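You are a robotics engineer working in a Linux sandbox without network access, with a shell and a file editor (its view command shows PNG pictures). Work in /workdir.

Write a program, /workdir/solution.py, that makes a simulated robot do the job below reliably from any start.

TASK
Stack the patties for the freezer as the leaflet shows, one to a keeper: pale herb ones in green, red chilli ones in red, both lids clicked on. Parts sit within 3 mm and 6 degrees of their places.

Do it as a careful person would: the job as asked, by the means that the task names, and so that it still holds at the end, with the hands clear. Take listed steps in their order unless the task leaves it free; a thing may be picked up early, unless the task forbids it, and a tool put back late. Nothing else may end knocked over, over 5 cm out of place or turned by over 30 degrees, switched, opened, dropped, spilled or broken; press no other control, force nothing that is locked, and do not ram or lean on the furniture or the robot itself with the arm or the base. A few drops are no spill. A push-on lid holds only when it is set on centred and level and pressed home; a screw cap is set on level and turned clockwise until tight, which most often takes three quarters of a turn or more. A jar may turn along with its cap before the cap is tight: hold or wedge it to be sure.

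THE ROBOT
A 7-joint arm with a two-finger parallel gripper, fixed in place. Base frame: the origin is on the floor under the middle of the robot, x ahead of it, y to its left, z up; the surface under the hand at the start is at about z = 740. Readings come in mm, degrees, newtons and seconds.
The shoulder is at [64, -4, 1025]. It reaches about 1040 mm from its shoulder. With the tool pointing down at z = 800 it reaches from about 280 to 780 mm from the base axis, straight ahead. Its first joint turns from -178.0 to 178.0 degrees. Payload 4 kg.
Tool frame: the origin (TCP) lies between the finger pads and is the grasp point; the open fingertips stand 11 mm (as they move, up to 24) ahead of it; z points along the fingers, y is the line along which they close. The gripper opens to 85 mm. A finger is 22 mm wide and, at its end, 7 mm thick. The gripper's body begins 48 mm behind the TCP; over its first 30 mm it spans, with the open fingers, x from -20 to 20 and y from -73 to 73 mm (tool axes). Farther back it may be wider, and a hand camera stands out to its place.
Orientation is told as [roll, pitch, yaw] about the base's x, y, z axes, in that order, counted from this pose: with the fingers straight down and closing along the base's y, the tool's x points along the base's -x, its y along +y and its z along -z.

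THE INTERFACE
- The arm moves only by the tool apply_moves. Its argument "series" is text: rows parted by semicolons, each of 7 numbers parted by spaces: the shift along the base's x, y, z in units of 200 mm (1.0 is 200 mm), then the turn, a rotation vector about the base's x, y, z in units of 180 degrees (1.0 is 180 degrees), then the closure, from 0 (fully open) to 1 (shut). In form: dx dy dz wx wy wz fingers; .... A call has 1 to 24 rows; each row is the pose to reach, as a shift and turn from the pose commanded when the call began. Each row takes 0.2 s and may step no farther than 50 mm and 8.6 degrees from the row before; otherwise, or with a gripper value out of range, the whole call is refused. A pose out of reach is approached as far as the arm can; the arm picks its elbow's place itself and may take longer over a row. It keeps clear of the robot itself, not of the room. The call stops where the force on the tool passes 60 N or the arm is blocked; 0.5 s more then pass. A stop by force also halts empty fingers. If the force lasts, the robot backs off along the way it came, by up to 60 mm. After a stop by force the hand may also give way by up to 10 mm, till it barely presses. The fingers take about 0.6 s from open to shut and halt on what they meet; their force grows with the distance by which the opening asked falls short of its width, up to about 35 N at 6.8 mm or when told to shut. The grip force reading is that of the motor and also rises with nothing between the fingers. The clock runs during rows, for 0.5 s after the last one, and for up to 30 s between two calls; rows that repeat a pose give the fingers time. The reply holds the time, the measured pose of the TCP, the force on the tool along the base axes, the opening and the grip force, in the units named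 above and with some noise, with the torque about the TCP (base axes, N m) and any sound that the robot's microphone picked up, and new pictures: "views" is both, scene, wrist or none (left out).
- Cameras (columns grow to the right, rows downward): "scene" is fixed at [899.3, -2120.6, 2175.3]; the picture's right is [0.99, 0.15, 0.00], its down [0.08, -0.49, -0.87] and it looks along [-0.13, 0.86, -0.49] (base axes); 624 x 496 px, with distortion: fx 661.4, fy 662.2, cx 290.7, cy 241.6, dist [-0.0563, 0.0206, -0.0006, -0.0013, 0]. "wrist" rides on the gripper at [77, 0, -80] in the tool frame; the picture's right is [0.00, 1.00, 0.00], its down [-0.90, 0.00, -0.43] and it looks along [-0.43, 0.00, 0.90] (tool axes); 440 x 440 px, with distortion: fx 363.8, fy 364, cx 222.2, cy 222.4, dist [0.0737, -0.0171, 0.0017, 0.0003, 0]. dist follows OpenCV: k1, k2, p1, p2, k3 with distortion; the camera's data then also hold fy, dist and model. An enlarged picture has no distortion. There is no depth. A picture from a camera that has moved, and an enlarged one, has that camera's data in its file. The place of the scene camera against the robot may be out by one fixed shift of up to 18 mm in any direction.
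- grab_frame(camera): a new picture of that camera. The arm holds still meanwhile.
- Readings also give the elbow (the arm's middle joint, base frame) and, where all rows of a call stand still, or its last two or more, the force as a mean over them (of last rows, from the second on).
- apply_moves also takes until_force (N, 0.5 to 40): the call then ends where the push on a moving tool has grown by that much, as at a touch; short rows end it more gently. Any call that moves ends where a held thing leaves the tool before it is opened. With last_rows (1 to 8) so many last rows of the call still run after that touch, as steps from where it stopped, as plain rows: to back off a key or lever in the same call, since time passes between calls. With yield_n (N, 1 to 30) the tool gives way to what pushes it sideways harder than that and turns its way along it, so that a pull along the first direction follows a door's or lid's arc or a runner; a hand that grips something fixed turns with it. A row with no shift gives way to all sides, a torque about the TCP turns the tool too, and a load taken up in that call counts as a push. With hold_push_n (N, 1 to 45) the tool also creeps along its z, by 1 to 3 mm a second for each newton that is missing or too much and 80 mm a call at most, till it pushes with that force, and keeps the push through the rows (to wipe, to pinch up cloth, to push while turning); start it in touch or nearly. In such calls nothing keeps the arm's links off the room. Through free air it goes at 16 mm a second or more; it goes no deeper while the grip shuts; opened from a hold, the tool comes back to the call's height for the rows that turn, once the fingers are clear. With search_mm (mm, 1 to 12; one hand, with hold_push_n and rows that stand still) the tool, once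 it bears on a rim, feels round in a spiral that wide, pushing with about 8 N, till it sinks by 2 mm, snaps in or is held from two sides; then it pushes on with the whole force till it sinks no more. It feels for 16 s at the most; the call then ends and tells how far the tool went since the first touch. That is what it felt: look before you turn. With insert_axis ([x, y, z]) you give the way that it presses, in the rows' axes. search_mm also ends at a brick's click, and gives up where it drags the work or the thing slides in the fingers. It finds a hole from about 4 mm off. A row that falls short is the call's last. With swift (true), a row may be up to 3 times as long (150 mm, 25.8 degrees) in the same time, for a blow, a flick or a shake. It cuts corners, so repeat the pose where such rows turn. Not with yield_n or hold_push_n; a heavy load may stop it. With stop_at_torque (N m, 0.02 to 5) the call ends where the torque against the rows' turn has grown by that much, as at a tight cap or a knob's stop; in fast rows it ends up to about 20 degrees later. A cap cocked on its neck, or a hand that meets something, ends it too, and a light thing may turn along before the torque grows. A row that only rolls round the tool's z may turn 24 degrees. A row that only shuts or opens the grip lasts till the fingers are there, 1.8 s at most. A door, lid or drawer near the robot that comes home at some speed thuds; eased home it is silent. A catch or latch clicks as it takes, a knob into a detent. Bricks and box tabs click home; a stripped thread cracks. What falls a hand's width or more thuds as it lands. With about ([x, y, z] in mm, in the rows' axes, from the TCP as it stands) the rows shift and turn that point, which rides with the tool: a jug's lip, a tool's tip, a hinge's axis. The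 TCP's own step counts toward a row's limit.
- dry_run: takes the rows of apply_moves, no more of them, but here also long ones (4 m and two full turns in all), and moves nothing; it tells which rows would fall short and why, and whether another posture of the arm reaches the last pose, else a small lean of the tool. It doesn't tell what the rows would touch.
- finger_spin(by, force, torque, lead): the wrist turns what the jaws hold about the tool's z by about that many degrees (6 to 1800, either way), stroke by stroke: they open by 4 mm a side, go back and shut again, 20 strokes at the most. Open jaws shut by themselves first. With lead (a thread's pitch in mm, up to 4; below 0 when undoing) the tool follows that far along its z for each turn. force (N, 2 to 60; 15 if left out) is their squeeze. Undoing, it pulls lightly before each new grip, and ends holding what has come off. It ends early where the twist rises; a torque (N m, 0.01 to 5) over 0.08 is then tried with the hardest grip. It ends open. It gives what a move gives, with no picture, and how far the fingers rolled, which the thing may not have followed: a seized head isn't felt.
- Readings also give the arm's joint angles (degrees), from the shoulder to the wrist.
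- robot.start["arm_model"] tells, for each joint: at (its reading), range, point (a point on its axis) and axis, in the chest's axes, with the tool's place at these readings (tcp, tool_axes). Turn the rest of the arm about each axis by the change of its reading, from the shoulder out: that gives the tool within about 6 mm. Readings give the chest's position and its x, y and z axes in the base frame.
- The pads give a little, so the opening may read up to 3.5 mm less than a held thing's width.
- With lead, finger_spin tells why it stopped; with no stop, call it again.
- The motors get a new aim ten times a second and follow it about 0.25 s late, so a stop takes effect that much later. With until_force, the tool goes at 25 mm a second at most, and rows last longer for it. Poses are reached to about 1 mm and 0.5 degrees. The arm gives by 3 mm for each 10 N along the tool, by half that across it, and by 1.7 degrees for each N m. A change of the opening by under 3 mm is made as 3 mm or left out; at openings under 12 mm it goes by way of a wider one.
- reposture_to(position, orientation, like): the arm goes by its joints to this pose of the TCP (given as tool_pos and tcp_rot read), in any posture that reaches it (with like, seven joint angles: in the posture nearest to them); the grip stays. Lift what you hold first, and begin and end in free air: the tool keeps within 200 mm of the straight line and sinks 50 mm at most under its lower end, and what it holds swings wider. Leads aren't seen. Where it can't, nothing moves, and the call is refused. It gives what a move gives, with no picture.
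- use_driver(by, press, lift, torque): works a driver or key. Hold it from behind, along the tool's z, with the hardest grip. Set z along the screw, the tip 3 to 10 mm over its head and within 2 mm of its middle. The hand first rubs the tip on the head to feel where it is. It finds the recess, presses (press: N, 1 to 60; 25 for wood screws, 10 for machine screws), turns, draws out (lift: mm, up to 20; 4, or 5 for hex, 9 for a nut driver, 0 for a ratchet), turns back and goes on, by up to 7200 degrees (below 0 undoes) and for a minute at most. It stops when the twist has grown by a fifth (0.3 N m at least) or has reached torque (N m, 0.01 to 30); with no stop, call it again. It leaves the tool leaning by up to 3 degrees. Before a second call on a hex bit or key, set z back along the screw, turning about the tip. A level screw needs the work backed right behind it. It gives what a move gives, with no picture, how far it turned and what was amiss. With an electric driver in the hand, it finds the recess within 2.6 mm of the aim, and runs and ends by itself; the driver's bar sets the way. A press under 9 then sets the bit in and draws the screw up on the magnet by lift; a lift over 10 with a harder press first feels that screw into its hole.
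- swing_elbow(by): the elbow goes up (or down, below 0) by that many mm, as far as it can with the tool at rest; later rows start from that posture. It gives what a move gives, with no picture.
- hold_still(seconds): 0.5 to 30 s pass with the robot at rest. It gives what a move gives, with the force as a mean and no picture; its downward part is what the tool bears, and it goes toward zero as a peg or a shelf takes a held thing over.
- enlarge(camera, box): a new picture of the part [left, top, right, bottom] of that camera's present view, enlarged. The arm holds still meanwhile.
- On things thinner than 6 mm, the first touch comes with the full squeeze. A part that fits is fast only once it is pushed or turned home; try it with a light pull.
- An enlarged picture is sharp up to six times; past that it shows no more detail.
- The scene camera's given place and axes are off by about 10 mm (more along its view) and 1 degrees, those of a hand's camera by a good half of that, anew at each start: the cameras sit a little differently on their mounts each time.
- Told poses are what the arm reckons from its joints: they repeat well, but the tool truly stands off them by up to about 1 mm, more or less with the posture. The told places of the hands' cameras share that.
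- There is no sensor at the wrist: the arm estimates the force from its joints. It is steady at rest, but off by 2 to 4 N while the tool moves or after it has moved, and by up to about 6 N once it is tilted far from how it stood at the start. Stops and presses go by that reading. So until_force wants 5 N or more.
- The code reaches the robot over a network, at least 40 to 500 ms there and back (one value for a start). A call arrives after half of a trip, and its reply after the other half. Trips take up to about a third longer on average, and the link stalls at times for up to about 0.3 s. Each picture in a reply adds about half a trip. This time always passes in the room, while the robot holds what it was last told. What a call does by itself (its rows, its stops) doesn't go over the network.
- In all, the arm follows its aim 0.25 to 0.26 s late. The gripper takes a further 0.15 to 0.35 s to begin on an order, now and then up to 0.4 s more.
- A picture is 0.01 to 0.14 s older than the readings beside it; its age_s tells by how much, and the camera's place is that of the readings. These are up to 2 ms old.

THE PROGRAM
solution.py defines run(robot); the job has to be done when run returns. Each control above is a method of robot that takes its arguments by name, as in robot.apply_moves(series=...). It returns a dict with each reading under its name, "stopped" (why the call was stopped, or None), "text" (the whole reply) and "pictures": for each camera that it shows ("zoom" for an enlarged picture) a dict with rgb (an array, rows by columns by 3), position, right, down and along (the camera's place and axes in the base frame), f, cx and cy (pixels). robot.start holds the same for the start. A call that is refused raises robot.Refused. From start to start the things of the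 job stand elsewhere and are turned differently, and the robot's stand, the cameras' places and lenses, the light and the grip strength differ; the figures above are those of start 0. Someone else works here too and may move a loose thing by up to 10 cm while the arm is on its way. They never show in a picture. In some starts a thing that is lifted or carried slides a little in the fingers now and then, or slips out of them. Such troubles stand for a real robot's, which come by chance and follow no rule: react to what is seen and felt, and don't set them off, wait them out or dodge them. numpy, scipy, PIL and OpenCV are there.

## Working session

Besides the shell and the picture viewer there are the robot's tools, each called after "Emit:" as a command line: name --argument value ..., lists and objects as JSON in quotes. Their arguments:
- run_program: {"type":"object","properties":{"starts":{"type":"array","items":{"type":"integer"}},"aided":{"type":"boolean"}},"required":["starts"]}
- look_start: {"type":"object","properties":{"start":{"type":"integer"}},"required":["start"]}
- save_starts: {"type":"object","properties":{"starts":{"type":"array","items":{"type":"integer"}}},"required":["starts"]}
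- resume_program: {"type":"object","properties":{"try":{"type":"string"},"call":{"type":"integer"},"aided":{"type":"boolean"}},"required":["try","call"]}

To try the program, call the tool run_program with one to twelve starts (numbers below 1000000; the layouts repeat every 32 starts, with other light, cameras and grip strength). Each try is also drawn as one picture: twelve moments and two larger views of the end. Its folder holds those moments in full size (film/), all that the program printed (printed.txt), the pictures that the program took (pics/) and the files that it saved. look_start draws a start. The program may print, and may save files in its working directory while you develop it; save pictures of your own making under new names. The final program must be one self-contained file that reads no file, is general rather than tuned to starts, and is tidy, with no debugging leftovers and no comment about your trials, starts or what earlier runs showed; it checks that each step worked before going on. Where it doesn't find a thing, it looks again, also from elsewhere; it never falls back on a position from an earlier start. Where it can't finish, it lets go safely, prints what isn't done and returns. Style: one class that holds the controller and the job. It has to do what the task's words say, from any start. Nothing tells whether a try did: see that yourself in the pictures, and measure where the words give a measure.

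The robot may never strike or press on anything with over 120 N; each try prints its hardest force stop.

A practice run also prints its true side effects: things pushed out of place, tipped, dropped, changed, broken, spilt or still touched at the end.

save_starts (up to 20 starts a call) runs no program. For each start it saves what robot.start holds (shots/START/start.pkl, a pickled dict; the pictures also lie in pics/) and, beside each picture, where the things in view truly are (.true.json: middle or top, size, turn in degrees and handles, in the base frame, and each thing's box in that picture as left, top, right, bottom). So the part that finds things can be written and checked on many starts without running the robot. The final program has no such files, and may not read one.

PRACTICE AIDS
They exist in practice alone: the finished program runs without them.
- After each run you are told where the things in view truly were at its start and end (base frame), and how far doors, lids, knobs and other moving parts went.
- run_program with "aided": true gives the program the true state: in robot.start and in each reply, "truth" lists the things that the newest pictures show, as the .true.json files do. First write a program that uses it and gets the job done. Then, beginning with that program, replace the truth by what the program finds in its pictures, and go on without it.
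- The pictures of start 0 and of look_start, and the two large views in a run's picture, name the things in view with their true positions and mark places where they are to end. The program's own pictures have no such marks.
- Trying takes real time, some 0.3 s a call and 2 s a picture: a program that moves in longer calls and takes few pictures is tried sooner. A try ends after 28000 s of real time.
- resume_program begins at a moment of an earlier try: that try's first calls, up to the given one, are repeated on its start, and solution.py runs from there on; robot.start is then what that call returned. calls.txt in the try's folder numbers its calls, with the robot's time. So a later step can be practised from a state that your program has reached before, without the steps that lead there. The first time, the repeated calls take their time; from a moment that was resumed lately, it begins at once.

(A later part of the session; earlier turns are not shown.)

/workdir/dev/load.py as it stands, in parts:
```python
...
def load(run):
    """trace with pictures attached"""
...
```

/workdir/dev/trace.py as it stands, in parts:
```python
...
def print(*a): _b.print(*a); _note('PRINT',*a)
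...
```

```bash
cd /workdir && cat src/a_vision.py
```

```text
"""Stack patties in keepers on the holder, three to a colour, and click both lids on.

Everything is found with the wrist camera. Lengths are in mm and angles in degrees.
A round thing's pose is the middle of its top face (top) and the direction of its axis.
"""
from contextlib import suppress
from copy import deepcopy
from types import SimpleNamespace as Record

import cv2
import numpy as np
from scipy.ndimage import gaussian_filter1d, map_coordinates, maximum_filter, maximum_filter1d, uniform_filter1d
from scipy.optimize import least_squares
from scipy.spatial.transform import Rotation, Slerp

UP = np.array([0.0, 0.0, 1.0])
TABLE = 740.0
TABLE_RGB = np.array([84.0, 62.0, 44.0])  # pictures are balanced so that the table looks like this
COLOURS = ("green", "red")


def solid(radius, height, edges, blocks=(), hollow=(0, 0), rough=0.3, match=0.75):
    """A round shape. blocks: its cylinders (radius, from depth, to depth), less the hollow (radius, depth);
    edges: the circles (radius, depth) that show in a picture; rough: how far they stray from circles;
    match: the share of them that a picture from close by has to bear out.
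    """
    return Record(radius=radius, height=height, edges=edges, blocks=blocks, hollow=hollow, rough=rough, match=match)


SHAPES = {
    "ring": solid(31, 6, [(31, 0), (27, 0), (31, 6), (27, 6)], [(31, 0, 6)], (27, 9)),
    "rim": solid(30, 0, [(30, 0), (27, 0.6)], match=0.68),
    "keeper": solid(30, 36, [(30, 0), (27, 0.6), (30, 29.7), (26.5, 36)],
                    [(30, 0, 29.7), (26.5, 29.7, 36)], (27, 26.5)),
    "lid": solid(30, 24, [(9, 0), (11, 2), (30, 14.5), (30, 17.5), (26.5, 24)],
                 [(11, 2, 14.5), (30, 14.5, 17.5), (26.5, 17.5, 24)], match=0.78),
    "patty": solid(25.5, 19, [(23, 2), (24.6, 7), (24.6, 12), (23, 17)],
                   [(23, 2, 17), (24.6, 7, 12)], rough=1.0, match=0.8),
    "plate": solid(95, 13, [(95, 0)], rough=1.2, match=0.98),
}
HOLDER = Record(length=210.0, width=105.0, top=TABLE + 12, ring_gap=110.0, ring_offset=8.0)
RING_TOP = HOLDER.top + SHAPES["ring"].height
LEAFLET = Record(width=420.0, depth=190.0, height=265.0)

# How far a fit may shift (mm) and turn (degrees) a thing along and about x, y and z.
NEARBY = (4, 4, 0, 0, 0, 0)
ON_SURFACE = (8, 8, 0, 0, 0, 0)
ANY_POSE = (8, 8, 8, 20, 20, 20)


def unit(vector):
    return vector / np.linalg.norm(vector, axis=-1, keepdims=True)


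def direction(angle):
    angle = np.radians(angle)
    return np.stack([np.cos(angle), np.sin(angle), 0 * angle], -1)


def apart(a, b):
    """Distance in the horizontal plane."""
    return np.linalg.norm(np.asarray(a)[..., :2] - np.asarray(b)[..., :2], axis=-1)


def slant(axis):
    return np.degrees(np.arccos(np.clip(axis[2], -1, 1)))


def upright(axis):
    """The shortest turn that takes the vertical to axis."""
    hinge = np.cross(UP, axis) + [1e-9, 0, 0]
    return Rotation.from_rotvec(unit(hinge) * slant(axis), degrees=True)


def cylinder(top, axis, radius, height):
    circle = upright(axis).apply(radius * direction(np.arange(0, 360, 20)))
    return np.concatenate([top + circle, top + circle - axis * height])


def middle(thing):
    return thing.top - thing.axis * SHAPES[thing.kind].height / 2


def hull(thing):
    return np.concatenate([cylinder(thing.top - start * thing.axis, thing.axis, radius, end - start)
                           for radius, start, end in SHAPES[thing.kind].blocks])


def sunk(thing):
    """How deep a thing in this pose would reach into the table."""
    return max(TABLE - hull(thing)[:, 2].min(), 0)


# ---------------------------------------------------------------- pictures

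def make_view(picture, mount, gains, fingers):
    """A picture with its camera; mount corrects the camera's told pose, fingers hide a part."""
    told = Rotation.from_matrix(np.array([picture[k] for k in ("right", "down", "along")]).T)
    view = Record(told=told, told_origin=np.array(picture["position"], float),
                  focal=np.array([picture["f"], picture.get("fy", picture["f"])]),
                  centre=np.array([picture["cx"], picture["cy"]]),
                  distortion=picture.get("dist", np.zeros(5)), raw=picture["rgb"], fingers=fingers)
    develop(view, mount, gains)
    return view


def camera_pose(view, mount):
    return (view.told_origin + view.told.apply(mount[:3]),
            (view.told * Rotation.from_rotvec(mount[3:6], degrees=True)).as_matrix())


def develop(view, mount, gains):
    view.origin, view.axes = camera_pose(view, mount)
    view.rgb = cv2.GaussianBlur(view.raw.astype(np.float32), (0, 0), 0.7) * np.float32(gains)
    for finger in view.fingers:
        hide(view, finger)


def hide(view, points):
    """Blank the part of the picture that the hull of these points covers."""
    pixels = project(view, points, field=2.5)
    pixels = pixels[np.isfinite(pixels[:, 0])]
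    if len(pixels) > 2:
        mask = np.zeros(view.rgb.shape[:2], np.uint8)
        cv2.fillConvexPoly(mask, cv2.convexHull(pixels.astype(np.int32)), 1)
        view.rgb[mask > 0] = np.nan


def project(view, points, field=1.0):
    local = (points - view.origin) @ view.axes
    depth = np.where(local[..., 2] > 1, local[..., 2], np.nan)
    x, y = local[..., 0] / depth, local[..., 1] / depth
    k1, k2, p1, p2, k3 = view.distortion
    r = np.where(x * x + y * y < field, x * x + y * y, np.nan)
    scale = 1 + r * (k1 + r * (k2 + r * k3))
    return view.centre + view.focal * np.stack([x * scale + 2 * p1 * x * y + p2 * (r + 2 * x * x),
                                                y * scale + 2 * p2 * x * y + p1 * (r + 2 * y * y)], -1)


def sample(view, image, points):
    """The image's values at these places; nan where they are out of sight."""
    pixels = np.nan_to_num(project(view, points), nan=-9)
    return map_coordinates(image, [pixels[..., 1], pixels[..., 0]], order=1, cval=np.nan)


def contrast(kind, colour):
    """Weights for red, green and blue that make such a thing brighter than what lies round it."""
    if kind in ("plate", "leaflet"):
        return np.float32([0, 0.5, 0.5])
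    if colour == "red":
        return np.float32([1, -0.5, -0.5])
    return np.float32([1, 0, -1] if kind == "patty" else [-0.5, 1, -0.5])


def tinted(rgb, kind, colour):
    """Which of these pixels have the colour of such a thing."""
    r, g, b = np.log(np.moveaxis(rgb, -1, 0) + 6)
    meaty = g - b > 0.27 * (r - g) + 0.04
    if kind == "patty":
        yellowish = rgb @ np.float32([-1, 3, -2]) > 0  # a matter of hue, which glare leaves as it is
        if colour == "red":
            return meaty & ~yellowish & (r > 4.3) & (r - g > 0.4)
        return meaty & yellowish & (r > 4.85) & (r > g) & (r - b > 0.36)
    if colour == "green":
        return r - g < -0.08
    return r - g > 0.25 if kind == "ring" else ~meaty & (r - g > 0.33)


def colours_at(view, points):
    """The colours at these places; nan where they are out of sight."""
    pixels = np.nan_to_num(project(view, points), nan=-9).astype(np.float32)
    return cv2.remap(view.rgb, pixels, None, cv2.INTER_LINEAR, borderValue=(np.nan,) * 3)


def tint_share(view, kind, colour, top, axis=UP):
    """How much of what shows of a thing in this pose has the thing's colour."""
    probes = {"ring": (0, [28.9]), "rim": (0, [28.5]), "lid": (16, [8, 16, 24])}
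    depth, radii = probes.get(kind, (SHAPES[kind].height / 2, [6, 12, 18]))
    spokes = upright(axis).apply(direction(np.arange(0, 360, 15)))
    colours = colours_at(view, top - depth * axis + np.multiply.outer(radii, spokes))
    return tinted(colours, kind, colour).sum() / max(np.isfinite(colours[..., 0]).sum(), 1)


# ---------------------------------------------------------------- fitting shapes to pictures

def contour(kind, top, axis, eye):
    """Points on those edges of a thing that show from eye, and the directions across them."""
    shape, frame = SHAPES[kind], upright(axis)
    eye = frame.inv().apply(eye - top)
    points, tangents = [], []
    for radius, depth in shape.edges:
        angles = np.linspace(0, 360, int(min(2.4 * radius, 90)), endpoint=False)
        points.append(radius * direction(angles) - depth * UP)
        tangents.append(direction(angles + 90))
    for radius, start, end in shape.blocks:
        for side in (-1, 1) if np.hypot(*eye[:2]) > radius else ():
            angle = np.degrees(np.arctan2(eye[1], eye[0]) + side * np.arccos(radius / np.hypot(*eye[:2])))
            depths = np.arange(start + 3, end - 3, 4.0)
            points.append(radius * direction(angle) - np.outer(depths, UP))
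            tangents.append(np.tile(UP, (len(depths), 1)))
    points, tangents = np.concatenate(points), np.concatenate(tangents)
    rays = unit(eye - points)
    behind = -30 if kind == "patty" else 1  # a patty is rounded: only its silhouette shows
    along = points[:, None] + rays[:, None] * np.arange(behind, 60, 1.5)[:, None]
    r, depth = np.hypot(along[..., 0], along[..., 1]), -along[..., 2]
    filled = np.zeros(r.shape, bool)
    for radius, start, end in shape.blocks:
        filled |= (r < radius - 0.05) & (start < depth) & (depth < end)
    shown = ~(filled & ((r > shape.hollow[0] + 0.05) | (depth > shape.hollow[1]))).any(1)
    across = unit(np.cross(tangents, rays))
    across *= np.sign((across * (points + shape.height / 2 * UP)).sum(1, keepdims=True))
    return top + frame.apply(points[shown]), frame.apply(across[shown])


def edge_table(view, kind, colour, points, across, offsets):
    """How much of an edge there is at these offsets across each point: from 0 to 1, or nan if out of sight."""
    pixel = np.linalg.norm(view.origin - points.mean(0)) / view.focal[0] / (offsets[1] - offsets[0])
    colours = colours_at(view, points[:, None] + across[:, None] * offsets[:, None])
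    step, around = max(round(pixel), 1), 2 * int(2.5 * pixel + 1) + 1
    change = np.roll(colours, step, 1) - np.roll(colours, -step, 1)
    if kind in ("patty", "plate"):
        change = np.maximum(change @ contrast(kind, colour), 0)
    else:
        change = np.linalg.norm(change, axis=2)
    change[:, :step] = change[:, -step:] = 0
    peak = maximum_filter1d(np.nan_to_num(change), around, axis=1)
    sharpness = 1 - uniform_filter1d(np.nan_to_num(change), 2 * around + 1, axis=1) / (peak + 0.01)
    return (change / (peak + (8 if kind == "patty" else 3))) ** 2 * np.clip(2.5 * sharpness, 0, 1)


def fit(views, kind, colour, top, axis=UP, freedom=ON_SURFACE, frame=np.eye(3), rounds=5):
    """The pose near the given one in which a thing's edges lie best on the edges in the pictures.

    freedom counts along the columns of frame. Of the result, seen is the share of the thing's edges
    that is in sight, and match the share of these that the pictures bear out.
    """
    rough, chance = SHAPES[kind].rough, np.random.default_rng(0)
    freedom, moved = np.array(freedom) + 1e-6, np.zeros(6)
    for scale in 0.5 ** np.arange(rounds):
        contours = [contour(kind, top, axis, view.origin) for view in views]
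        points, across = (np.concatenate(part) for part in zip(*contours))
        slopes = np.c_[across @ frame, np.radians(np.cross(points - top, across) @ frame)]
        spread = np.clip(scale * np.array([6, 6, 6, 12, 12, 12]), scale * freedom, freedom)
        moves = chance.uniform(-1, 1, (1200, 6)) * spread
        moves[0] = 0
        shifts = moves @ slopes.T
        span = 2.5 * shifts.std()
        offsets = np.linspace(-span - 3, span + 3, 81)
        spacing = offsets[1] - offsets[0]
        table = np.concatenate([edge_table(view, kind, colour, *edges, offsets)
                                for view, edges in zip(views, contours)])
        merit = gaussian_filter1d(np.nan_to_num(table, nan=0.15), max(0.1 * span, 0.5 * rough) / spacing, axis=1)
        scores = merit[np.arange(len(merit)), np.rint(shifts / spacing + 40).astype(int).clip(0, 80)].mean(1)
        ranking = np.argsort(0.02 * (((moved + moves) / freedom) ** 2).sum(1) - scores)
        move = moves[ranking[:1 if scale > 0.3 else 6]].mean(0)
        moved += move
        top, axis = top + frame @ move[:3], Rotation.from_rotvec(frame @ move[3:], degrees=True).apply(axis)
    distance = np.linalg.norm(views[0].origin - top)
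    near = np.where(abs(offsets - (slopes @ move)[:, None]) < rough + 0.5 * distance / views[0].focal[0], table, 0)
    seen, borne_out = np.isfinite(near).all(1), near.max(1) > 0.35
    return Record(kind=kind, colour=colour, top=top, axis=axis, views=len(views), score=scores[ranking[0]],
                  seen=seen.mean(), match=borne_out.sum() / max(seen.sum(), 1),
                  distance=distance, ray=(top - views[0].origin) @ views[0].axes)


def candidates(view, kind, colour, height, centre, reach):
    """Places near centre where the picture resembles such a thing with its top at this height."""
    shape, cell = SHAPES[kind], 4.0 if kind == "plate" else 1.5
    hollow = kind in ("ring", "rim", "keeper")
    radius, depth = (28.6, 0) if hollow else max(shape.edges)
    steps = np.arange(-reach - radius - 10, reach + radius + 10, cell)
    grid = np.stack(np.meshgrid(centre[0] + steps, centre[1] + steps, [height - depth]), -1)[:, :, 0]
    plan = sample(view, view.rgb @ contrast(kind, colour), grid)
    rows, columns = np.gradient(plan)
    scale = np.hypot(rows, columns) + 4
    rows, columns = (np.nan_to_num(part / scale).astype(np.float32) for part in (rows, columns))
    count = int((radius + 8) / cell)
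    y, x = np.mgrid[-count:count + 1, -count:count + 1] * cell
    r = np.hypot(x, y) + 1e-6
    if hollow:
        ring = np.exp(-((r - radius - 1.8) / 1.5) ** 2) - np.exp(-((r - radius + 1.8) / 1.5) ** 2)
    else:
        ring = np.exp(-((r - radius) / (2 * cell)) ** 2)
    ring /= abs(ring).sum()
    vote = -cv2.filter2D(columns, -1, ring * x / r) - cv2.filter2D(rows, -1, ring * y / r)
    peaks = (vote == maximum_filter(vote, count | 1)) & (vote > 0.07) & (apart(grid, centre) < reach)
    return [np.array([*place[:2], height]) for place in grid[peaks][np.argsort(-vote[peaks])][:8]]


def convincing(thing):
    return (thing.seen > (0.45 if thing.kind in ("plate", "rim") else 0.6)
            and thing.match > SHAPES[thing.kind].match - thing.distance / 4000)


def in_full_view(view, thing):
    shape = SHAPES[thing.kind]
    outline = cylinder(thing.top + 5 * thing.axis, thing.axis, shape.radius + 5, shape.height + 5)
    return np.isfinite(sample(view, view.rgb[..., 0], outline)).mean() > 0.9


def find(view, kind, colour, centre, reach, support):
    """Upright things of one sort near centre; support tells how high the surface is at a place."""
    shape, found = SHAPES[kind], []
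    for place in candidates(view, kind, colour, support(centre) + shape.height, centre, reach):
        for _ in range(2):  # slide along the line of sight to the height of the surface there
            rise = support(place) + shape.height - place[2]
            place = place + (place - view.origin) * rise / (place[2] - view.origin[2])
        if kind == "plate" or tint_share(view, kind, colour, place) > 0.6:
            found.append(fit([view], kind, colour, place))
    return [thing for thing in found if convincing(thing)]


def likeliest(things):
    """Of things that claim the same place, the best attested; a keeper fits a lid's shape fairly well too."""
    kept = []
    for thing in sorted(things, key=lambda thing: (-thing.views, 0.08 * (thing.kind == "lid") - thing.score)):
        if all(np.linalg.norm(middle(thing) - middle(other)) > 35 for other in kept):
            kept.append(thing)
    return kept


def tint_mask(view, kind, colour):
    """An image that is near 1 where the picture has the colour of such a thing."""
    return cv2.GaussianBlur(np.float32(tinted(view.rgb, kind, colour)), (0, 0), 1.5)


def patches(view, kind, colour):
    """Places on the table where a patch of about the size of such a thing has its colour."""
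    grid = np.moveaxis(np.mgrid[-400:400:4, -400:400:4, :1], 0, -1)[:, :, 0] + [*view.origin[:2], TABLE + 15]
    plan = np.nan_to_num(sample(view, tint_mask(view, kind, colour), grid))
    near, wide = cv2.blur(plan, (9, 9)), cv2.blur(plan, (35, 35))
    merit = cv2.GaussianBlur(plan, (0, 0), 5)
    return list(grid[(merit == maximum_filter(merit, 15)) & (near > 0.45) & (wide < 0.4)])


def poses_near(views, kind, colour, spot, skyline):
    """Well-fitting poses, however tilted, of such a thing within some 11 cm of spot; the best come first."""
    shape, chance = SHAPES[kind], np.random.default_rng(0)
    masks = [tint_mask(view, kind, colour) for view in views]

    def covered(points):
        shares = np.array([sample(view, mask, points) for view, mask in zip(views, masks)])
        return np.where(np.isfinite(shares).sum(0) > 1, np.nan_to_num(shares, nan=1).min(0), 0)

    middles = np.mgrid[-110:111:4, -110:111:4, 8:150:4].reshape(3, -1).T + [spot[0], spot[1], TABLE]
    middles = middles[covered(middles) > 0.6]
    middles = chance.permutation(middles[middles[:, 2] > skyline(middles) + 3])[:1200]
    if not len(middles):
        return []
    axes = np.array([UP * np.cos(np.radians(tilt)) + direction(angle) * np.sin(np.radians(tilt))
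                     for tilt in range(0, 181, 18)
                     for angle in np.linspace(0, 360, 1 + int(17 * np.sin(np.radians(tilt))), endpoint=False)])
    core = np.concatenate([0.9 * (radius * direction(np.arange(0, 360, 30)) + (shape.height / 2 - depth) * UP)
                           for radius, *depths in shape.blocks for depth in depths])
    merit = np.array([covered(middles[:, None] + upright(axis).apply(core)).mean(1) for axis in axes])
    fits = []
    for index in np.argsort(-merit.max(1))[:70]:
        top = middles[merit[index].argmax()] + axes[index] * shape.height / 2
        fits.append(fit(views, kind, colour, top, axes[index], ANY_POSE, rounds=3))
    fits = [fit(views, kind, colour, middle(thing) + sunk(thing) * UP + way * thing.axis * shape.height / 2,
                way * thing.axis, ANY_POSE)
            for thing in sorted(fits, key=lambda thing: -thing.score)[:8] for way in (1, -1)]
    for thing in fits:
        if kind == "patty" and thing.axis[2] < 0:
            thing.top, thing.axis = 2 * middle(thing) - thing.top, -thing.axis
    fits = [thing for thing in fits if sunk(thing) < 3.5 and middle(thing)[2] > skyline(middle(thing))]
    return sorted(filter(convincing, fits), key=lambda thing: -thing.score)


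# ---------------------------------------------------------------- the leaflet and the camera's mount

def leaflet_face(leaflet):
    """Points on the leaflet's board; foot is the middle of its lower edge, facing points to its back."""
    side = direction(leaflet.facing + 90) * LEAFLET.width
    rise = direction(leaflet.facing) * LEAFLET.depth + UP * LEAFLET.height
    return leaflet.foot + np.mgrid[-0.5:0.5:25j, 0:1:20j].reshape(2, -1).T @ np.array([side, rise])


def find_leaflet(views):
    """The pose at which the lower and side edges of a pale, leaning board fit the pictures best."""
    along, up = np.linspace(-0.48, 0.48, 13), np.linspace(0.03, 0.6, 6)
    border = np.r_[np.c_[along, 0 * along], np.c_[0 * up - 0.5, up], np.c_[0 * up + 0.5, up]]
    outward = np.r_[[(0, -1)] * 13, [(-1, 0)] * 6, [(1, 0)] * 6] / np.array([LEAFLET.width, 325.0])
    images = [view.rgb @ contrast("leaflet", None) for view in views]

    def merit(poses, gap):
        foot = np.c_[poses[:, :2], np.full(len(poses), TABLE)][:, None]
        side = LEAFLET.width * direction(poses[:, 2] + 90)[:, None]
        rise = (LEAFLET.depth * direction(poses[:, 2]) + LEAFLET.height * UP)[:, None]
        total, count = 0, 0
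        for view, image in zip(views, images):
            inner, outer = (sample(view, image, foot + side * at[:, :1] + rise * at[:, 1:])
                            for at in (border - gap * outward, border + gap * outward))
            jump = np.minimum(inner, 130) - outer - np.maximum(outer - 80, 0)
            total, count = total + np.nan_to_num(jump), count + np.isfinite(jump)
        return (total / np.maximum(count, 1)).mean(1)

    poses = np.array([(*(reach * direction(bearing))[:2], bearing + turn) for reach in range(450, 1100, 20)
                      for bearing in np.arange(-90, 100, 1200 / reach) for turn in range(-42, 43, 6)])
    best = poses[merit(poses, 16).argmax()]
    for gap, step in ((8, (5, 5, 1.5)), (4, (2, 2, 0.5))):
        poses = best + np.mgrid[-4:5, -4:5, -4:5].reshape(3, -1).T * step
        best = poses[merit(poses, gap).argmax()]
    return Record(foot=np.array([*best[:2], TABLE]), facing=best[2])


def on_white(view, ring):
    """Whether the white holder shows inside a ring, and the ring has its colour when judged against that white."""
    circles = ring.top + np.multiply.outer([28.9, 18], direction(np.arange(0, 360, 15)))
    band, inside = np.log(np.nanmedian(colours_at(view, circles), 1) + 6)
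    r, g, b = band - inside
    return np.ptp(inside) < 0.6 and b < -0.35 and (r - g > 0.25 if ring.colour == "red" else r - g < -0.05)


def find_rings(view, centre, reach, doubt):
    """The holder's two rings, if both are in sight; their apparent height may be out by doubt."""
    rings = []
    for colour in COLOURS:
        fits = [fit([view], "ring", colour, place, freedom=(8, 8, 10, 0, 0, 0))
                for height in RING_TOP + np.arange(-doubt, doubt + 1, 14)
                for place in candidates(view, "ring", colour, height, centre, reach)[:4]]
        rings.append([ring for ring in fits if convincing(ring) and on_white(view, ring)])
    pairs = [(green, red) for green in rings[0] for red in rings[1]
             if abs(apart(green.top, red.top) - HOLDER.ring_gap) < 6]
    return max(pairs, key=lambda pair: pair[0].match + pair[1].match, default=())


def solve_mount(sightings, gains):
    """The camera's mounting error that makes all sightings (view, ring) of the two rings agree.

    Also gives the rings' middles and the mean misfit.
    """
    def misfit(x):
        centres, errors = x[7:].reshape(2, 2), []
        for (view, ring), ray in zip(sightings, rays):
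            origin, axes = camera_pose(view, x)
            ray = axes @ ray
            place = origin + ray * (RING_TOP + x[6] - origin[2]) / ray[2]
            errors.append((place[:2] - centres[COLOURS.index(ring.colour)]) * 1000 / ring.distance)
        priors = [x[:7] / [8, 8, 15, 0.6, 0.6, 0.6, 0.4], [(apart(*centres) - HOLDER.ring_gap) / 0.1]]
        return np.concatenate(priors + errors)

    for _ in range(2):
        rays = [ring.ray for _, ring in sightings]
        centres = [np.mean([ring.top[:2] for _, ring in sightings if ring.colour == c], 0) for c in COLOURS]
        result = least_squares(misfit, np.r_[np.zeros(7), np.ravel(centres)], loss="soft_l1")
        mount, centres = result.x[:6], np.c_[result.x[7:].reshape(2, 2), [RING_TOP] * 2]
        for view, _ in sightings:
            develop(view, mount, gains)
        sightings = [(view, fit([view], "ring", ring.colour, centres[COLOURS.index(ring.colour)], freedom=NEARBY))
                     for view, ring in sightings]
    return mount, centres, np.mean(abs(result.fun[8:]))


def white_balance(views):
    """Gains that give the brown table, which fills most of these views, its standard colour."""
    pixels = np.concatenate([view.raw[:290:4, ::4].reshape(-1, 3) for view in views]).astype(float)
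    red, green = pixels[:, 0], pixels[:, 1]
    pixels = pixels[(red > 1.08 * green) & (red < 2 * green) & (green < np.percentile(green, 65))]
    return TABLE_RGB / np.median(pixels, 0)
```

```bash
cd /workdir && sed -n 280,535p src/b_robot.py
```

```text
            points = np.concatenate([points, cylinder(self.held.top, self.held.axis, shape.radius, shape.height)])
        points = position + axes.apply(points)
        return (points[:, 2] - np.maximum(self.skyline(points, margin, ignore), floor)).min()

    # ------------------------------------------------------------ looking

    def view(self):
        fingers = [self.position + self.axes.apply(finger) for finger in finger_points(self.reply["grip_width"], 1)]
        return make_view(self.reply["pictures"]["wrist"], self.mount, self.gains, fingers)

    def look(self):
        return self.go(self.position, look=True)

    def look_at(self, target, distance, turn=0, lean=20, aside=0.0):
        """A picture with target a little above its middle, or aside, and at about this distance."""
        sight = unit(np.array([-0.33, aside, 0.94]))
        for further in range(0, 200, 40):
            for outward in range(0, 41, 8):
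                tip = Rotation.from_rotvec(direction(bearing(target) - 90) * outward, degrees=True)
                for share in (1, 0.5, 0):
                    axes = tip * attitude(bearing(target) + turn, lean * share)
                    position = target - axes.apply(sight * (distance + further) + [77, 0, -80])
                    if reachable(position, axes) and self.clearance(position, axes, 15) > 15:
                        return self.travel(position, axes, look=True)
        raise RuntimeError("there is no place to look from")

    def look_down(self, radius, angle):
        return self.go(polar(radius, angle, SURVEY_HEIGHT), attitude(angle, 29), look=True)

    def observe(self, view):
        """Bring the lists of plates and loose things up to date from one picture."""
        hide(view, leaflet_face(self.leaflet))
        for colour, rim in self.stacks.items():
            if self.done[colour]:
                hide(view, cylinder(rim, UP, 36, rim[2] - HOLDER.top))
        drop = view.origin[2] - TABLE
        centre, reach = view.origin + view.axes[:, 2] * drop / -view.axes[2, 2], 0.85 * drop
        for plate in find(view, "plate", None, centre, reach, lambda place: TABLE):
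            twins = [other for other in self.plates if apart(other.top, plate.top) < 150]
            if not twins or plate.seen > twins[0].seen or apart(plate.top, twins[0].top) > 12:
                self.plates = [other for other in self.plates if apart(other.top, plate.top) >= 150] + [plate]
        known = [thing for thing in self.things if not in_full_view(view, thing) or self.still_there(view, thing)]
        seen = [thing for kind in GRIPS for colour in COLOURS
                for thing in find(view, kind, colour, centre, reach, self.support)
                if apart(thing.top, self.stacks[colour]) < 650 and not self.on_holder(thing.top, 10)]
        self.things = likeliest(known + [thing for thing in likeliest(seen) if thing.seen > 0.8])

    def still_there(self, view, thing):
        """Measure a listed thing anew; tells whether it is there."""
        now = fit([view], thing.kind, thing.colour, thing.top, thing.axis, NEARBY)
        if min(now.seen, now.match) < 0.62 or tint_share(view, thing.kind, thing.colour, now.top, now.axis) < 0.3:
            return False
        thing.top = now.top
        return True

    def loose(self, kind, colour):
        return [thing for thing in self.things if (thing.kind, thing.colour) == (kind, colour)]

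    def forget(self, thing):
        self.things = [other for other in self.things if other is not thing]

    def survey(self):
        """Find the holder and the leaflet, calibrate the camera on the rings, and list the things."""
        self.unwind(0.0)
        self.set_fingers(85)
        views, sightings = [], []
        for radius, angle in STATIONS:
            if sightings and radius > 400:
                break
            view = self.look_down(radius, angle)
            views.append(view)
            pair = [(view, ring) for ring in find_rings(view, polar(radius + 100, angle, 0), 350, 14)]
            sightings = max(sightings, pair, key=lambda seen: sum(ring.score for _, ring in seen))
        if not sightings:
            raise RuntimeError("the holder was not found")
        self.mount, rings, _ = solve_mount(sightings, self.gains)
        holder = rings.mean(0)
        views += [self.look_down(620, bearing(holder) + turn) for turn in (32, 0, -32)]
        self.gains = white_balance(views[-3:])
        for view in views:
            develop(view, self.mount, self.gains)
        self.leaflet = find_leaflet(views)
        sightings += [(view, ring) for view in views[-3:] for ring in find_rings(view, holder, 150, 0)]
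        self.calibrate(holder, sightings)
        for view in views:
            develop(view, self.mount, self.gains)
        self.leaflet = find_leaflet(views)
        for view in views + views:
            self.observe(view)
        places = [thing.top * [1, 1, 0] + TABLE * UP for thing in self.things]
        self.spots = [(one + other) / 2 for index, one in enumerate(places) for other in places[index:]]
        self.rings = {colour: self.plumb(colour) for colour in COLOURS}

    def calibrate(self, holder, sightings):
        """Look at the rings from several sides and work out how the camera sits on its mount."""
        for _ in range(3):
            for viewpoint in ((300, -70, 10, 0.15), (230, 0, 5), (300, 70, 10, -0.15), (240, 20, 25)):
                view = self.look_at(holder, *viewpoint)
                sightings += [(view, ring) for ring in find_rings(view, holder, 180, 14)]
            if len(sightings) < 6:
                continue
            mount, rings, misfit = solve_mount(sightings, self.gains)
            if misfit < 2.5:
                self.mount, self.stacks = mount, dict(zip(COLOURS, rings))
                return
            holder, sightings = np.mean([ring.top for _, ring in sightings[-2:]], 0), []
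        raise RuntimeError("the pictures of the holder do not agree")

    def plumb(self, colour):
        """The exact middle of a stack's top: with the hand right over it, the errors of two opposite views cancel."""
        rim, kind = self.stacks[colour], "rim" if self.done[colour] else "ring"
        for turns in ((-90, 90), (-120, 60), (-60, 120)):
            poses = [(rim + 60 * UP, attitude(bearing(rim) + turn)) for turn in turns]
            if all(reachable(*pose) and self.clearance(*pose, 10) > 10 for pose in poses):
                fits = [fit([self.travel(*pose, look=True)], kind, colour, rim, freedom=NEARBY) for pose in poses]
                if all(map(convincing, fits)):
                    return (fits[0].top + fits[1].top) / 2
        return rim

    def examine(self, spot, kind, colour):
        """Look at a spot from three sides for such a thing lying in any pose, and list it."""
        spot = np.array([*spot[:2], self.skyline(spot, 20) + 10])
        views = [self.look_at(spot, 270, turn, lean) for turn, lean in ((-70, -10), (70, -10), (0, 25))]
        found = poses_near(views, kind, colour, spot, lambda points: self.skyline(points, -8))
        self.things = likeliest(self.things + found[:1])

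    def search(self, kind, colour):
        """Look round until such a thing is listed; after a mishap, until all that are still to be stacked are."""
        wanted = 1 if self.mishap is None else STEPS[self.done[colour]:].count(kind)
        places = [polar(radius, bearing(self.stacks[colour]) + turn, TABLE)
                  for radius in (400, 720, 560, 840) for turn in (0, 25, -25, 50, -50)]
        examined = []
        if self.mishap is not None:
            places = sorted(places + [np.array([*self.mishap[:2], TABLE])], key=lambda place: apart(place, self.mishap))
        for place in places:
            if len(self.loose(kind, colour)) >= wanted:
                break
            view = self.look_at(place, 400)
            self.observe(view)
            for thing in self.things:
                hide(view, cylinder(thing.top, thing.axis, SHAPES[thing.kind].radius + 2, SHAPES[thing.kind].height))
            spots = [spot for spot in patches(view, kind, colour)
                     if apart(spot, self.stacks[colour]) < 650 and not self.on_holder(spot, 0)]
            if self.mishap is not None:
                spots = sorted(spots + [self.mishap], key=lambda spot: apart(spot, self.mishap))
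            for spot in spots:
                if len(self.loose(kind, colour)) < wanted and all(apart(spot, other) > 60 for other in examined):
                    examined.append(spot)
                    self.examine(spot, kind, colour)
        self.mishap = None
        if not self.loose(kind, colour):
            raise LookupError(f"no {name(kind, colour)} was found")

    # ------------------------------------------------------------ picking up

    def deliverable(self, colour, axis):
        """Whether a thing held with this axis, in the tool's frame, can be taken straight to its stack."""
        rim, lean = self.stacks[colour], best_lean(axis)[0]
        return -15 < lean < 45 and any(reachable(rim + 85 * UP, attitude(bearing(rim) + turn, lean))
                                       for turn in (0, 51))

    def plan_grasp(self, thing):
        """The turn and lean of the hand that leave most room and suit where the thing is to go."""
        options = []
        for turn in range(-150, 151, 10) if slant(thing.axis) > 8 else TURNS:
            if abs(thing.axis @ direction(bearing(thing.top) + turn + 90)) > 0.14:
                continue
            for lean in LEANS[::3]:
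                position, axes = grasp_pose(thing, turn, lean)
                if not (reachable(position, axes) and reachable(position + 55 * UP, axes)):
                    continue
                room = sum(self.clearance(position, axes, margin, grip_for(thing).opening, thing) > 0.8
                           for margin in (0, 2, 4, 7, 11))
                axis = axes.inv().apply(thing.axis)
                righted, left = best_lean(axis)
                if slant(thing.axis) > OVERTURNED:
                    cost = 3 * left + abs(lean) / 3 + abs(righted) / 3
                else:
                    cost = 3 * left + max(righted, -2 * righted) + abs(turn * lean) / 25
                    cost += 0 if self.deliverable(thing.colour, axis) else 80
                if room:
                    options.append((cost + (90, 50, 25, 8, 0)[room - 1] + abs(turn) / 12, turn, lean))
        if not options:
            raise RuntimeError("the fingers cannot get at it")
        return min(options)[1:]

    def hover(self, thing, height):
        """Bring the open fingers to this height over where they will take the thing; gives the grasp and a picture."""
        grasp, self.opening = self.plan_grasp(thing), grip_for(thing).opening
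        position, axes = grasp_pose(thing, *grasp)
        return grasp, self.travel(position + height * UP, axes, look=True)

    def descend_on(self, thing, overview):
        """Lower the open fingers round a thing; tells whether it was there and nothing was in their way."""
        grasp, view = self.hover(thing, 50)
        free = fit([view, overview], thing.kind, thing.colour, thing.top, thing.axis, ANY_POSE)
        askew = abs(middle(free) - middle(thing))[2] > 3 or slant(free.axis) > (10 if thing.kind == "patty" else 4)
        if thing.views == 1 and (askew or not convincing(free)) or not self.still_there(view, thing):
            return False
        position, axes = grasp_pose(thing, *grasp)
        height = 45 if slant(thing.axis) > 8 else grip_for(thing).depth + 8
        if self.still_there(self.go(position + height * UP, axes, look=True), thing):
            position, axes = grasp_pose(thing, *grasp)
            self.go(np.array([*position[:2], self.position[2]]), axes)
            for force in (7, 11):  # in some postures the arm's own friction reads as a light touch
                if not self.feel_down(self.position[2] - position[2], force=force):
                    return True
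        self.rise(50)
        return False

    def approach(self, kind, colour):
        """Bring the open fingers round such a thing; it may be moved meanwhile, so keep looking."""
        place, doubted = self.stacks[colour], []
        for _ in range(8):
            self.search(kind, colour)
            thing = min(self.loose(kind, colour), key=lambda thing: apart(thing.top, place) - 10 * slant(thing.axis))
            self.opening, self.mishap, place = 85.0, thing.top, thing.top
            overview = self.look_at(place, 240)
            self.observe(deepcopy(overview))
            thing = min(self.loose(kind, colour), key=lambda thing: apart(thing.top, place), default=None)
            if thing and apart(thing.top, place) < 60:
                if self.descend_on(thing, overview):
                    self.mishap = None
                    return thing
                self.forget(thing)
                if any(apart(thing.top, other) < 20 for other in doubted):
                    self.examine(thing.top, kind, colour)
                doubted.append(thing.top)
        raise RuntimeError("it could not be approached")

    def grip_softly(self):
        """Close a little further at each go until a patty is just held: a millimetre under its width would dent it."""
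        squeeze = GRIPS["patty"].squeeze
        for attempt in range(30):
            self.set_fingers(squeeze)
            force = self.reply["finger_force"]
            self.reply = self.robot.hold_still(seconds=0.5)
            force = (force + self.reply["finger_force"]) / 2
            if max(0.85 - 0.025 * attempt, 0.5) < force < 8:
                return
            overlap = 0.6 + 0.1 * (attempt % 3) + 0.01 * attempt  # varied, since the jaws stop in coarse steps
            squeeze = max(squeeze - 0.2, self.reply["grip_width"] - overlap)
            self.set_fingers(GRIPS["patty"].opening)
        raise RuntimeError("the fingers get no hold on it")

    def pick(self, kind, colour):
        """Take such a thing and lift it; tells whether it is held so that it can be stacked."""
        thing = self.approach(kind, colour)
        grip, self.snapped = grip_for(thing), False
        if kind == "patty":
            self.grip_softly()
        else:
            self.set_fingers(grip.squeeze)
            if abs(self.reply["grip_width"] - grip.width) > 2.5:
                raise RuntimeError("the fingers closed to the wrong width")
        freedom = (5, 5, 0, 0, 0, 0) if slant(thing.axis) < 1 else (4, 4, 2, 8, 8, 8)
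```

```bash
cd /workdir && ls; ls runs 2>/dev/null | tail -3; ls -d */054* 2>/dev/null; cat dev/sum.sh; cat dev/verify.py
```

```text
dev
pics
runs
shots
solution.py
src
start0
054_start7405
054_start8506
054_start9607
runs/054_start1051
runs/054_start10708
runs/054_start11809
runs/054_start1999
runs/054_start2011
runs/054_start3001
runs/054_start4102
runs/054_start5203
runs/054_start6304
runs/054_start7405
runs/054_start8506
runs/054_start9607
cd /workdir/runs; for d in $1_start*; do echo "== $d $(tail -1 $d/printed.txt)"; grep -h "not there\|search\|examine\|EVENT\|RAISED\|PRINT\|check_held (<>) -> True\|find_stacks\|stand_on\|centre_patty\|-> None$" $d/notes.txt | grep -v "heard: snap\|Both stacks" | cut -c1-${2:-200} | head -${3:-30}; done
"""one row per run: the picture taken after each release over a stack"""
import sys,glob,json,cv2,numpy as np
rows=[]
for d in sorted(glob.glob('/workdir/runs/%s_start*'%sys.argv[1]),key=lambda d:int(d.split('start')[1])):
    F=sorted(glob.glob(d+'/pics/*_wrist.json'),key=lambda f:int(f.split('/')[-1].split('_')[0])); J=[json.load(open(f)) for f in F]
    ims=[]
    for a,b,f in zip(J,J[1:],F[1:]):
        s=np.subtract(b['position'],a['position'])
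        if np.hypot(*s[:2])<5 and 52<s[2]<72 and np.dot(a['along'],b['along'])>0.999:
            im=cv2.imread(f[:-4]+'png')[170:390,112:332]; ims.append(cv2.resize(np.clip(im*1.35,0,255).astype(np.uint8),(104,104),interpolation=cv2.INTER_AREA))
    print(d[14:],len(ims))
    ims=(ims+[np.zeros((104,104,3),np.uint8)]*16)[:16]; row=np.hstack(ims); cv2.putText(row,d.split('start')[1],(2,14),0,0.5,(0,255,255),1); rows.append(row)
cv2.imwrite('/tmp/s.png',np.vstack(rows))
```

```bash
cd /workdir/dev && OMP_NUM_THREADS=1 python3 verify.py 054; cat ../runs/054_start6304/printed.txt; cat ../runs/054_start11809/printed.txt; ls ../runs/054_start6304; head -c 1500 ../runs/054_start6304/calls.txt
```

```text
054_start1051 14
054_start1999 14
054_start2011 14
054_start3001 14
054_start4102 14
054_start5203 14
054_start6304 0
054_start7405 14
054_start8506 14
054_start9607 14
054_start10708 14
054_start11809 14
green keeper: the stack's rim was not found
green keeper: the stack's rim was not found
green keeper: the stack's rim was not found
green keeper: the stack's rim was not found
green keeper: the stack's rim was not found
green keeper: the stack's rim was not found
green keeper: the stack's rim was not found
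green keeper: the stack's rim was not found
green keeper: the stack's rim was not found
green keeper: the stack's rim was not found
Stopped: gave up on the green keeper. Not stacked: green keeper, herb patty, green keeper, herb patty, green keeper, herb patty, green lid, red keeper, chilli patty, red keeper, chilli patty, red keeper, chilli patty, red lid.
chilli patty: the arm fell short of its aim
Both stacks are filled and closed.
calls.txt
film
film.png
pics
printed.txt
solution.py
1 1.4 s apply_moves
2 9.6 s reposture_to
3 10.4 s apply_moves
4 12.9 s apply_moves
5 15.8 s apply_moves
6 19.3 s apply_moves
7 22.8 s apply_moves
8 26.3 s apply_moves
9 29.0 s apply_moves
10 31.7 s apply_moves
11 38.8 s apply_moves
12 43.7 s apply_moves
13 48.7 s apply_moves
14 52.7 s apply_moves
15 73.8 s apply_moves
16 76.4 s apply_moves
17 81.0 s apply_moves
18 83.6 s apply_moves
19 88.1 s apply_moves
20 92.3 s apply_moves
21 96.2 s apply_moves
22 100.7 s apply_moves
23 103.3 s apply_moves
24 107.7 s apply_moves
25 110.3 s apply_moves
26 114.8 s apply_moves
27 117.4 s apply_moves
28 121.8 s apply_moves
29 126.0 s apply_moves
30 129.9 s apply_moves
31 134.4 s apply_moves
32 137.0 s apply_moves
33 141.4 s apply_moves
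34 145.7 s apply_moves
35 149.5 s apply_moves
36 153.9 s apply_moves
37 156.6 s apply_moves
38 161.1 s apply_moves
39 163.7 s apply_moves
40 168.1 s apply_moves
41 170.8 s apply_moves
42 175.2 s apply_moves
43 177.9 s apply_moves
44 182.0 s apply_moves
45 183.4 s apply_moves
46 184.5 s apply_moves
47 186.8 s apply_moves
48 188.0 s apply_moves
49 189.2 s apply_moves
50 190.6 s apply_moves
51 194.9 s apply_moves
52 199.0 s apply_moves
53 201.9 s apply_moves
54 205.6 s apply_moves
55 209.8 s apply_moves
56 212.6 s apply_moves
57 216.3 s apply_moves
58 220.5 s apply_moves
59 223.3 s apply_moves
60 226.9 s apply_moves
61 231.1 s apply_moves
62 234.0 s apply_moves
63 237.6 s apply_moves
64 242.1 s apply_moves
65 243.1 s apply_moves
66 246.0 s apply_moves
67 249.6 s ap
```

View /tmp/s.png

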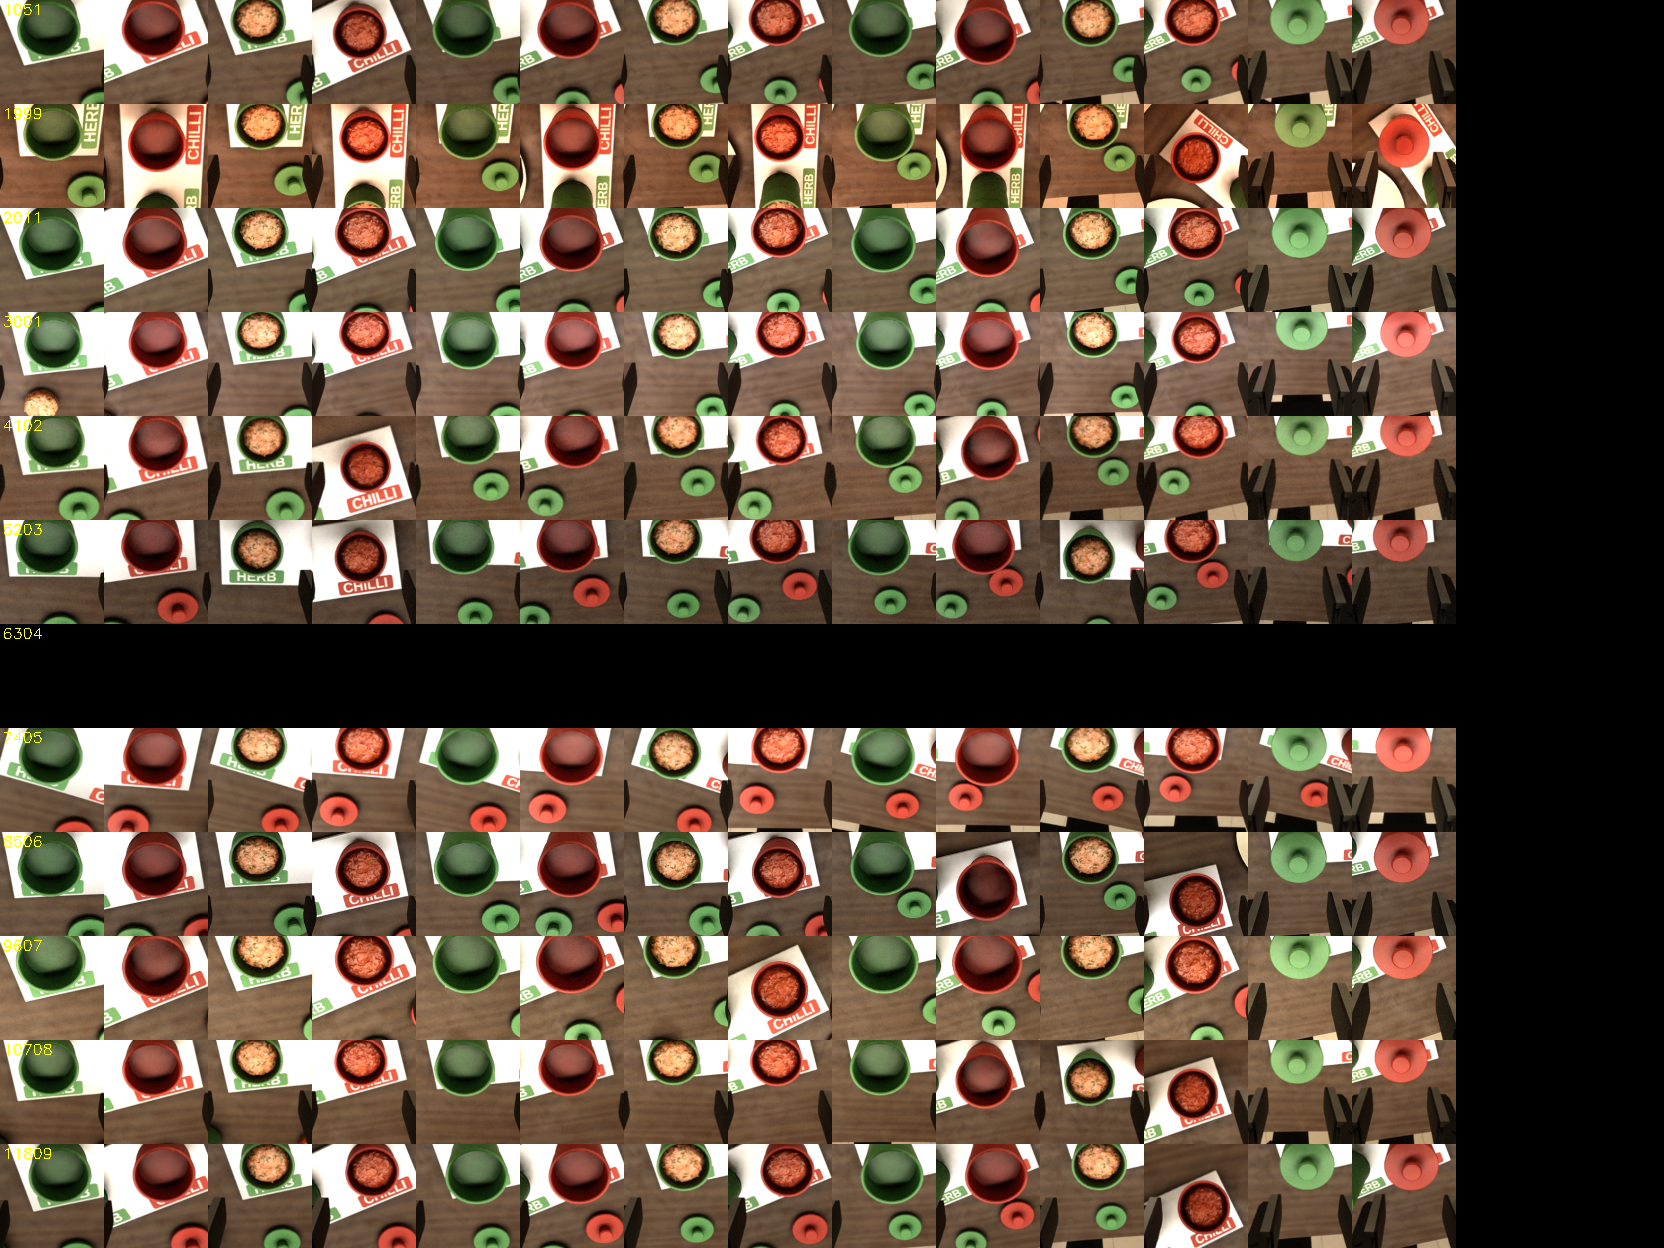

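```bash
cd /workdir/runs/054_start11809 && grep -v "apply_moves\|hold_still" calls.txt; ls pics | grep json | wc -l; python3 - <<'E'
import json,glob,numpy as np
F=sorted(glob.glob('pics/*_wrist.json'),key=lambda f:int(f.split('/')[-1].split('_')[0]))
print(json.load(open(F[5])).keys())
for f in F[150:]:
    j=json.load(open(f)); print(f[5:8],np.round(j['position']),np.round(j['along'],2),j.get('time'))
E
```

```text
2 9.8 s reposture_to
324 608.5 s reposture_to
424 770.8 s reposture_to
148
dict_keys(['position', 'right', 'down', 'along', 'f', 'cx', 'cy', 'fy', 'dist', 'model', 'age_s'])
```

```bash
cd /workdir/dev && cat build.sh; cat sheet.py; ls; sed -n 1,80p recorder.py 2>/dev/null
```

```text
cd /workdir; cat src/a_vision.py src/b_robot.py > solution.py; [ "$1" = dev ] && cat dev/trace.py >> solution.py; python3 -c "import ast;ast.parse(open('/workdir/solution.py').read())"; wc -l solution.py
"""sheet of a run's wrist pictures around given call ranges: run cols lo-hi ..."""
import sys,glob,json,cv2,numpy as np
d='/workdir/runs/'+sys.argv[1]; F=sorted(glob.glob(d+'/pics/*_wrist.png'),key=lambda f:int(f.split('/')[-1].split('_')[0]))
ims=[]; S=int(sys.argv[3])
for a in sys.argv[4:]:
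    lo,hi=map(int,a.split('-'))
    for f in F:
        n=int(f.split('/')[-1].split('_')[0])
        if lo<=n<=hi:
            im=cv2.imread(f); cv2.putText(im,str(n),(2,24),0,0.9,(0,255,255),2); ims.append(cv2.resize(im,(S,S),interpolation=cv2.INTER_AREA))
c=int(sys.argv[2])
while len(ims)%c: ims.append(np.zeros_like(ims[0]))
cv2.imwrite('/tmp/s.png',np.vstack([np.hstack(ims[i:i+c]) for i in range(0,len(ims),c)]))
a.png
a_vision_v1.py
a_vision_v2.py
a_vision_v3.py
a_vision_v4.py
a_vision_v5.py
a_vision_v6.py
a_vision_v8.py
b.png
b_robot_v1.py
b_robot_v2.py
b_robot_v3.py
b_robot_v4.py
b_robot_v5.py
b_robot_v6.py
b_robot_v8.py
base.py
build.sh
collect.py
common.py
data.py
drops.py
exp_drop.py
exp_grip.py
exp_grip2.py
fix10.pkl
load.py
mix.py
mkdrop.sh
mkexp.sh
new_fit.py
pp.py
s.png
sheet.py
short.py
show.py
solution_v5_final.py
solution_v6_final.py
solution_v7_final.py
solution_v8_final.py
sum.sh
surv.py
t1.py
t10.py
t11.py
t12.py
t13.py
t14.py
t15.py
t15r.py
t16.py
t16r.py
t17.py
t18.py
t19.py
t2.py
t20.py
t21.py
t22.py
t23.py
t24.py
t25.py
t26.py
t27.py
t28.py
t29.py
t3.py
t30.py
t31.py
t32.py
t33.py
t34.py
t35.py
t36.py
t37.py
t38.py
t39.py
t4.py
t40.py
t41.py
t42.py
t43.py
t44.py
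t45.py
t46.py
t47.py
t48.py
t49.py
t5.py
t50.py
t51.py
t52.py
t53.py
t54.py
t55.py
t56.py
t57.py
t58.py
t59.py
t6.py
t7.py
t8.py
t9.py
trace.py
verify.py
vis.py
w.png
```

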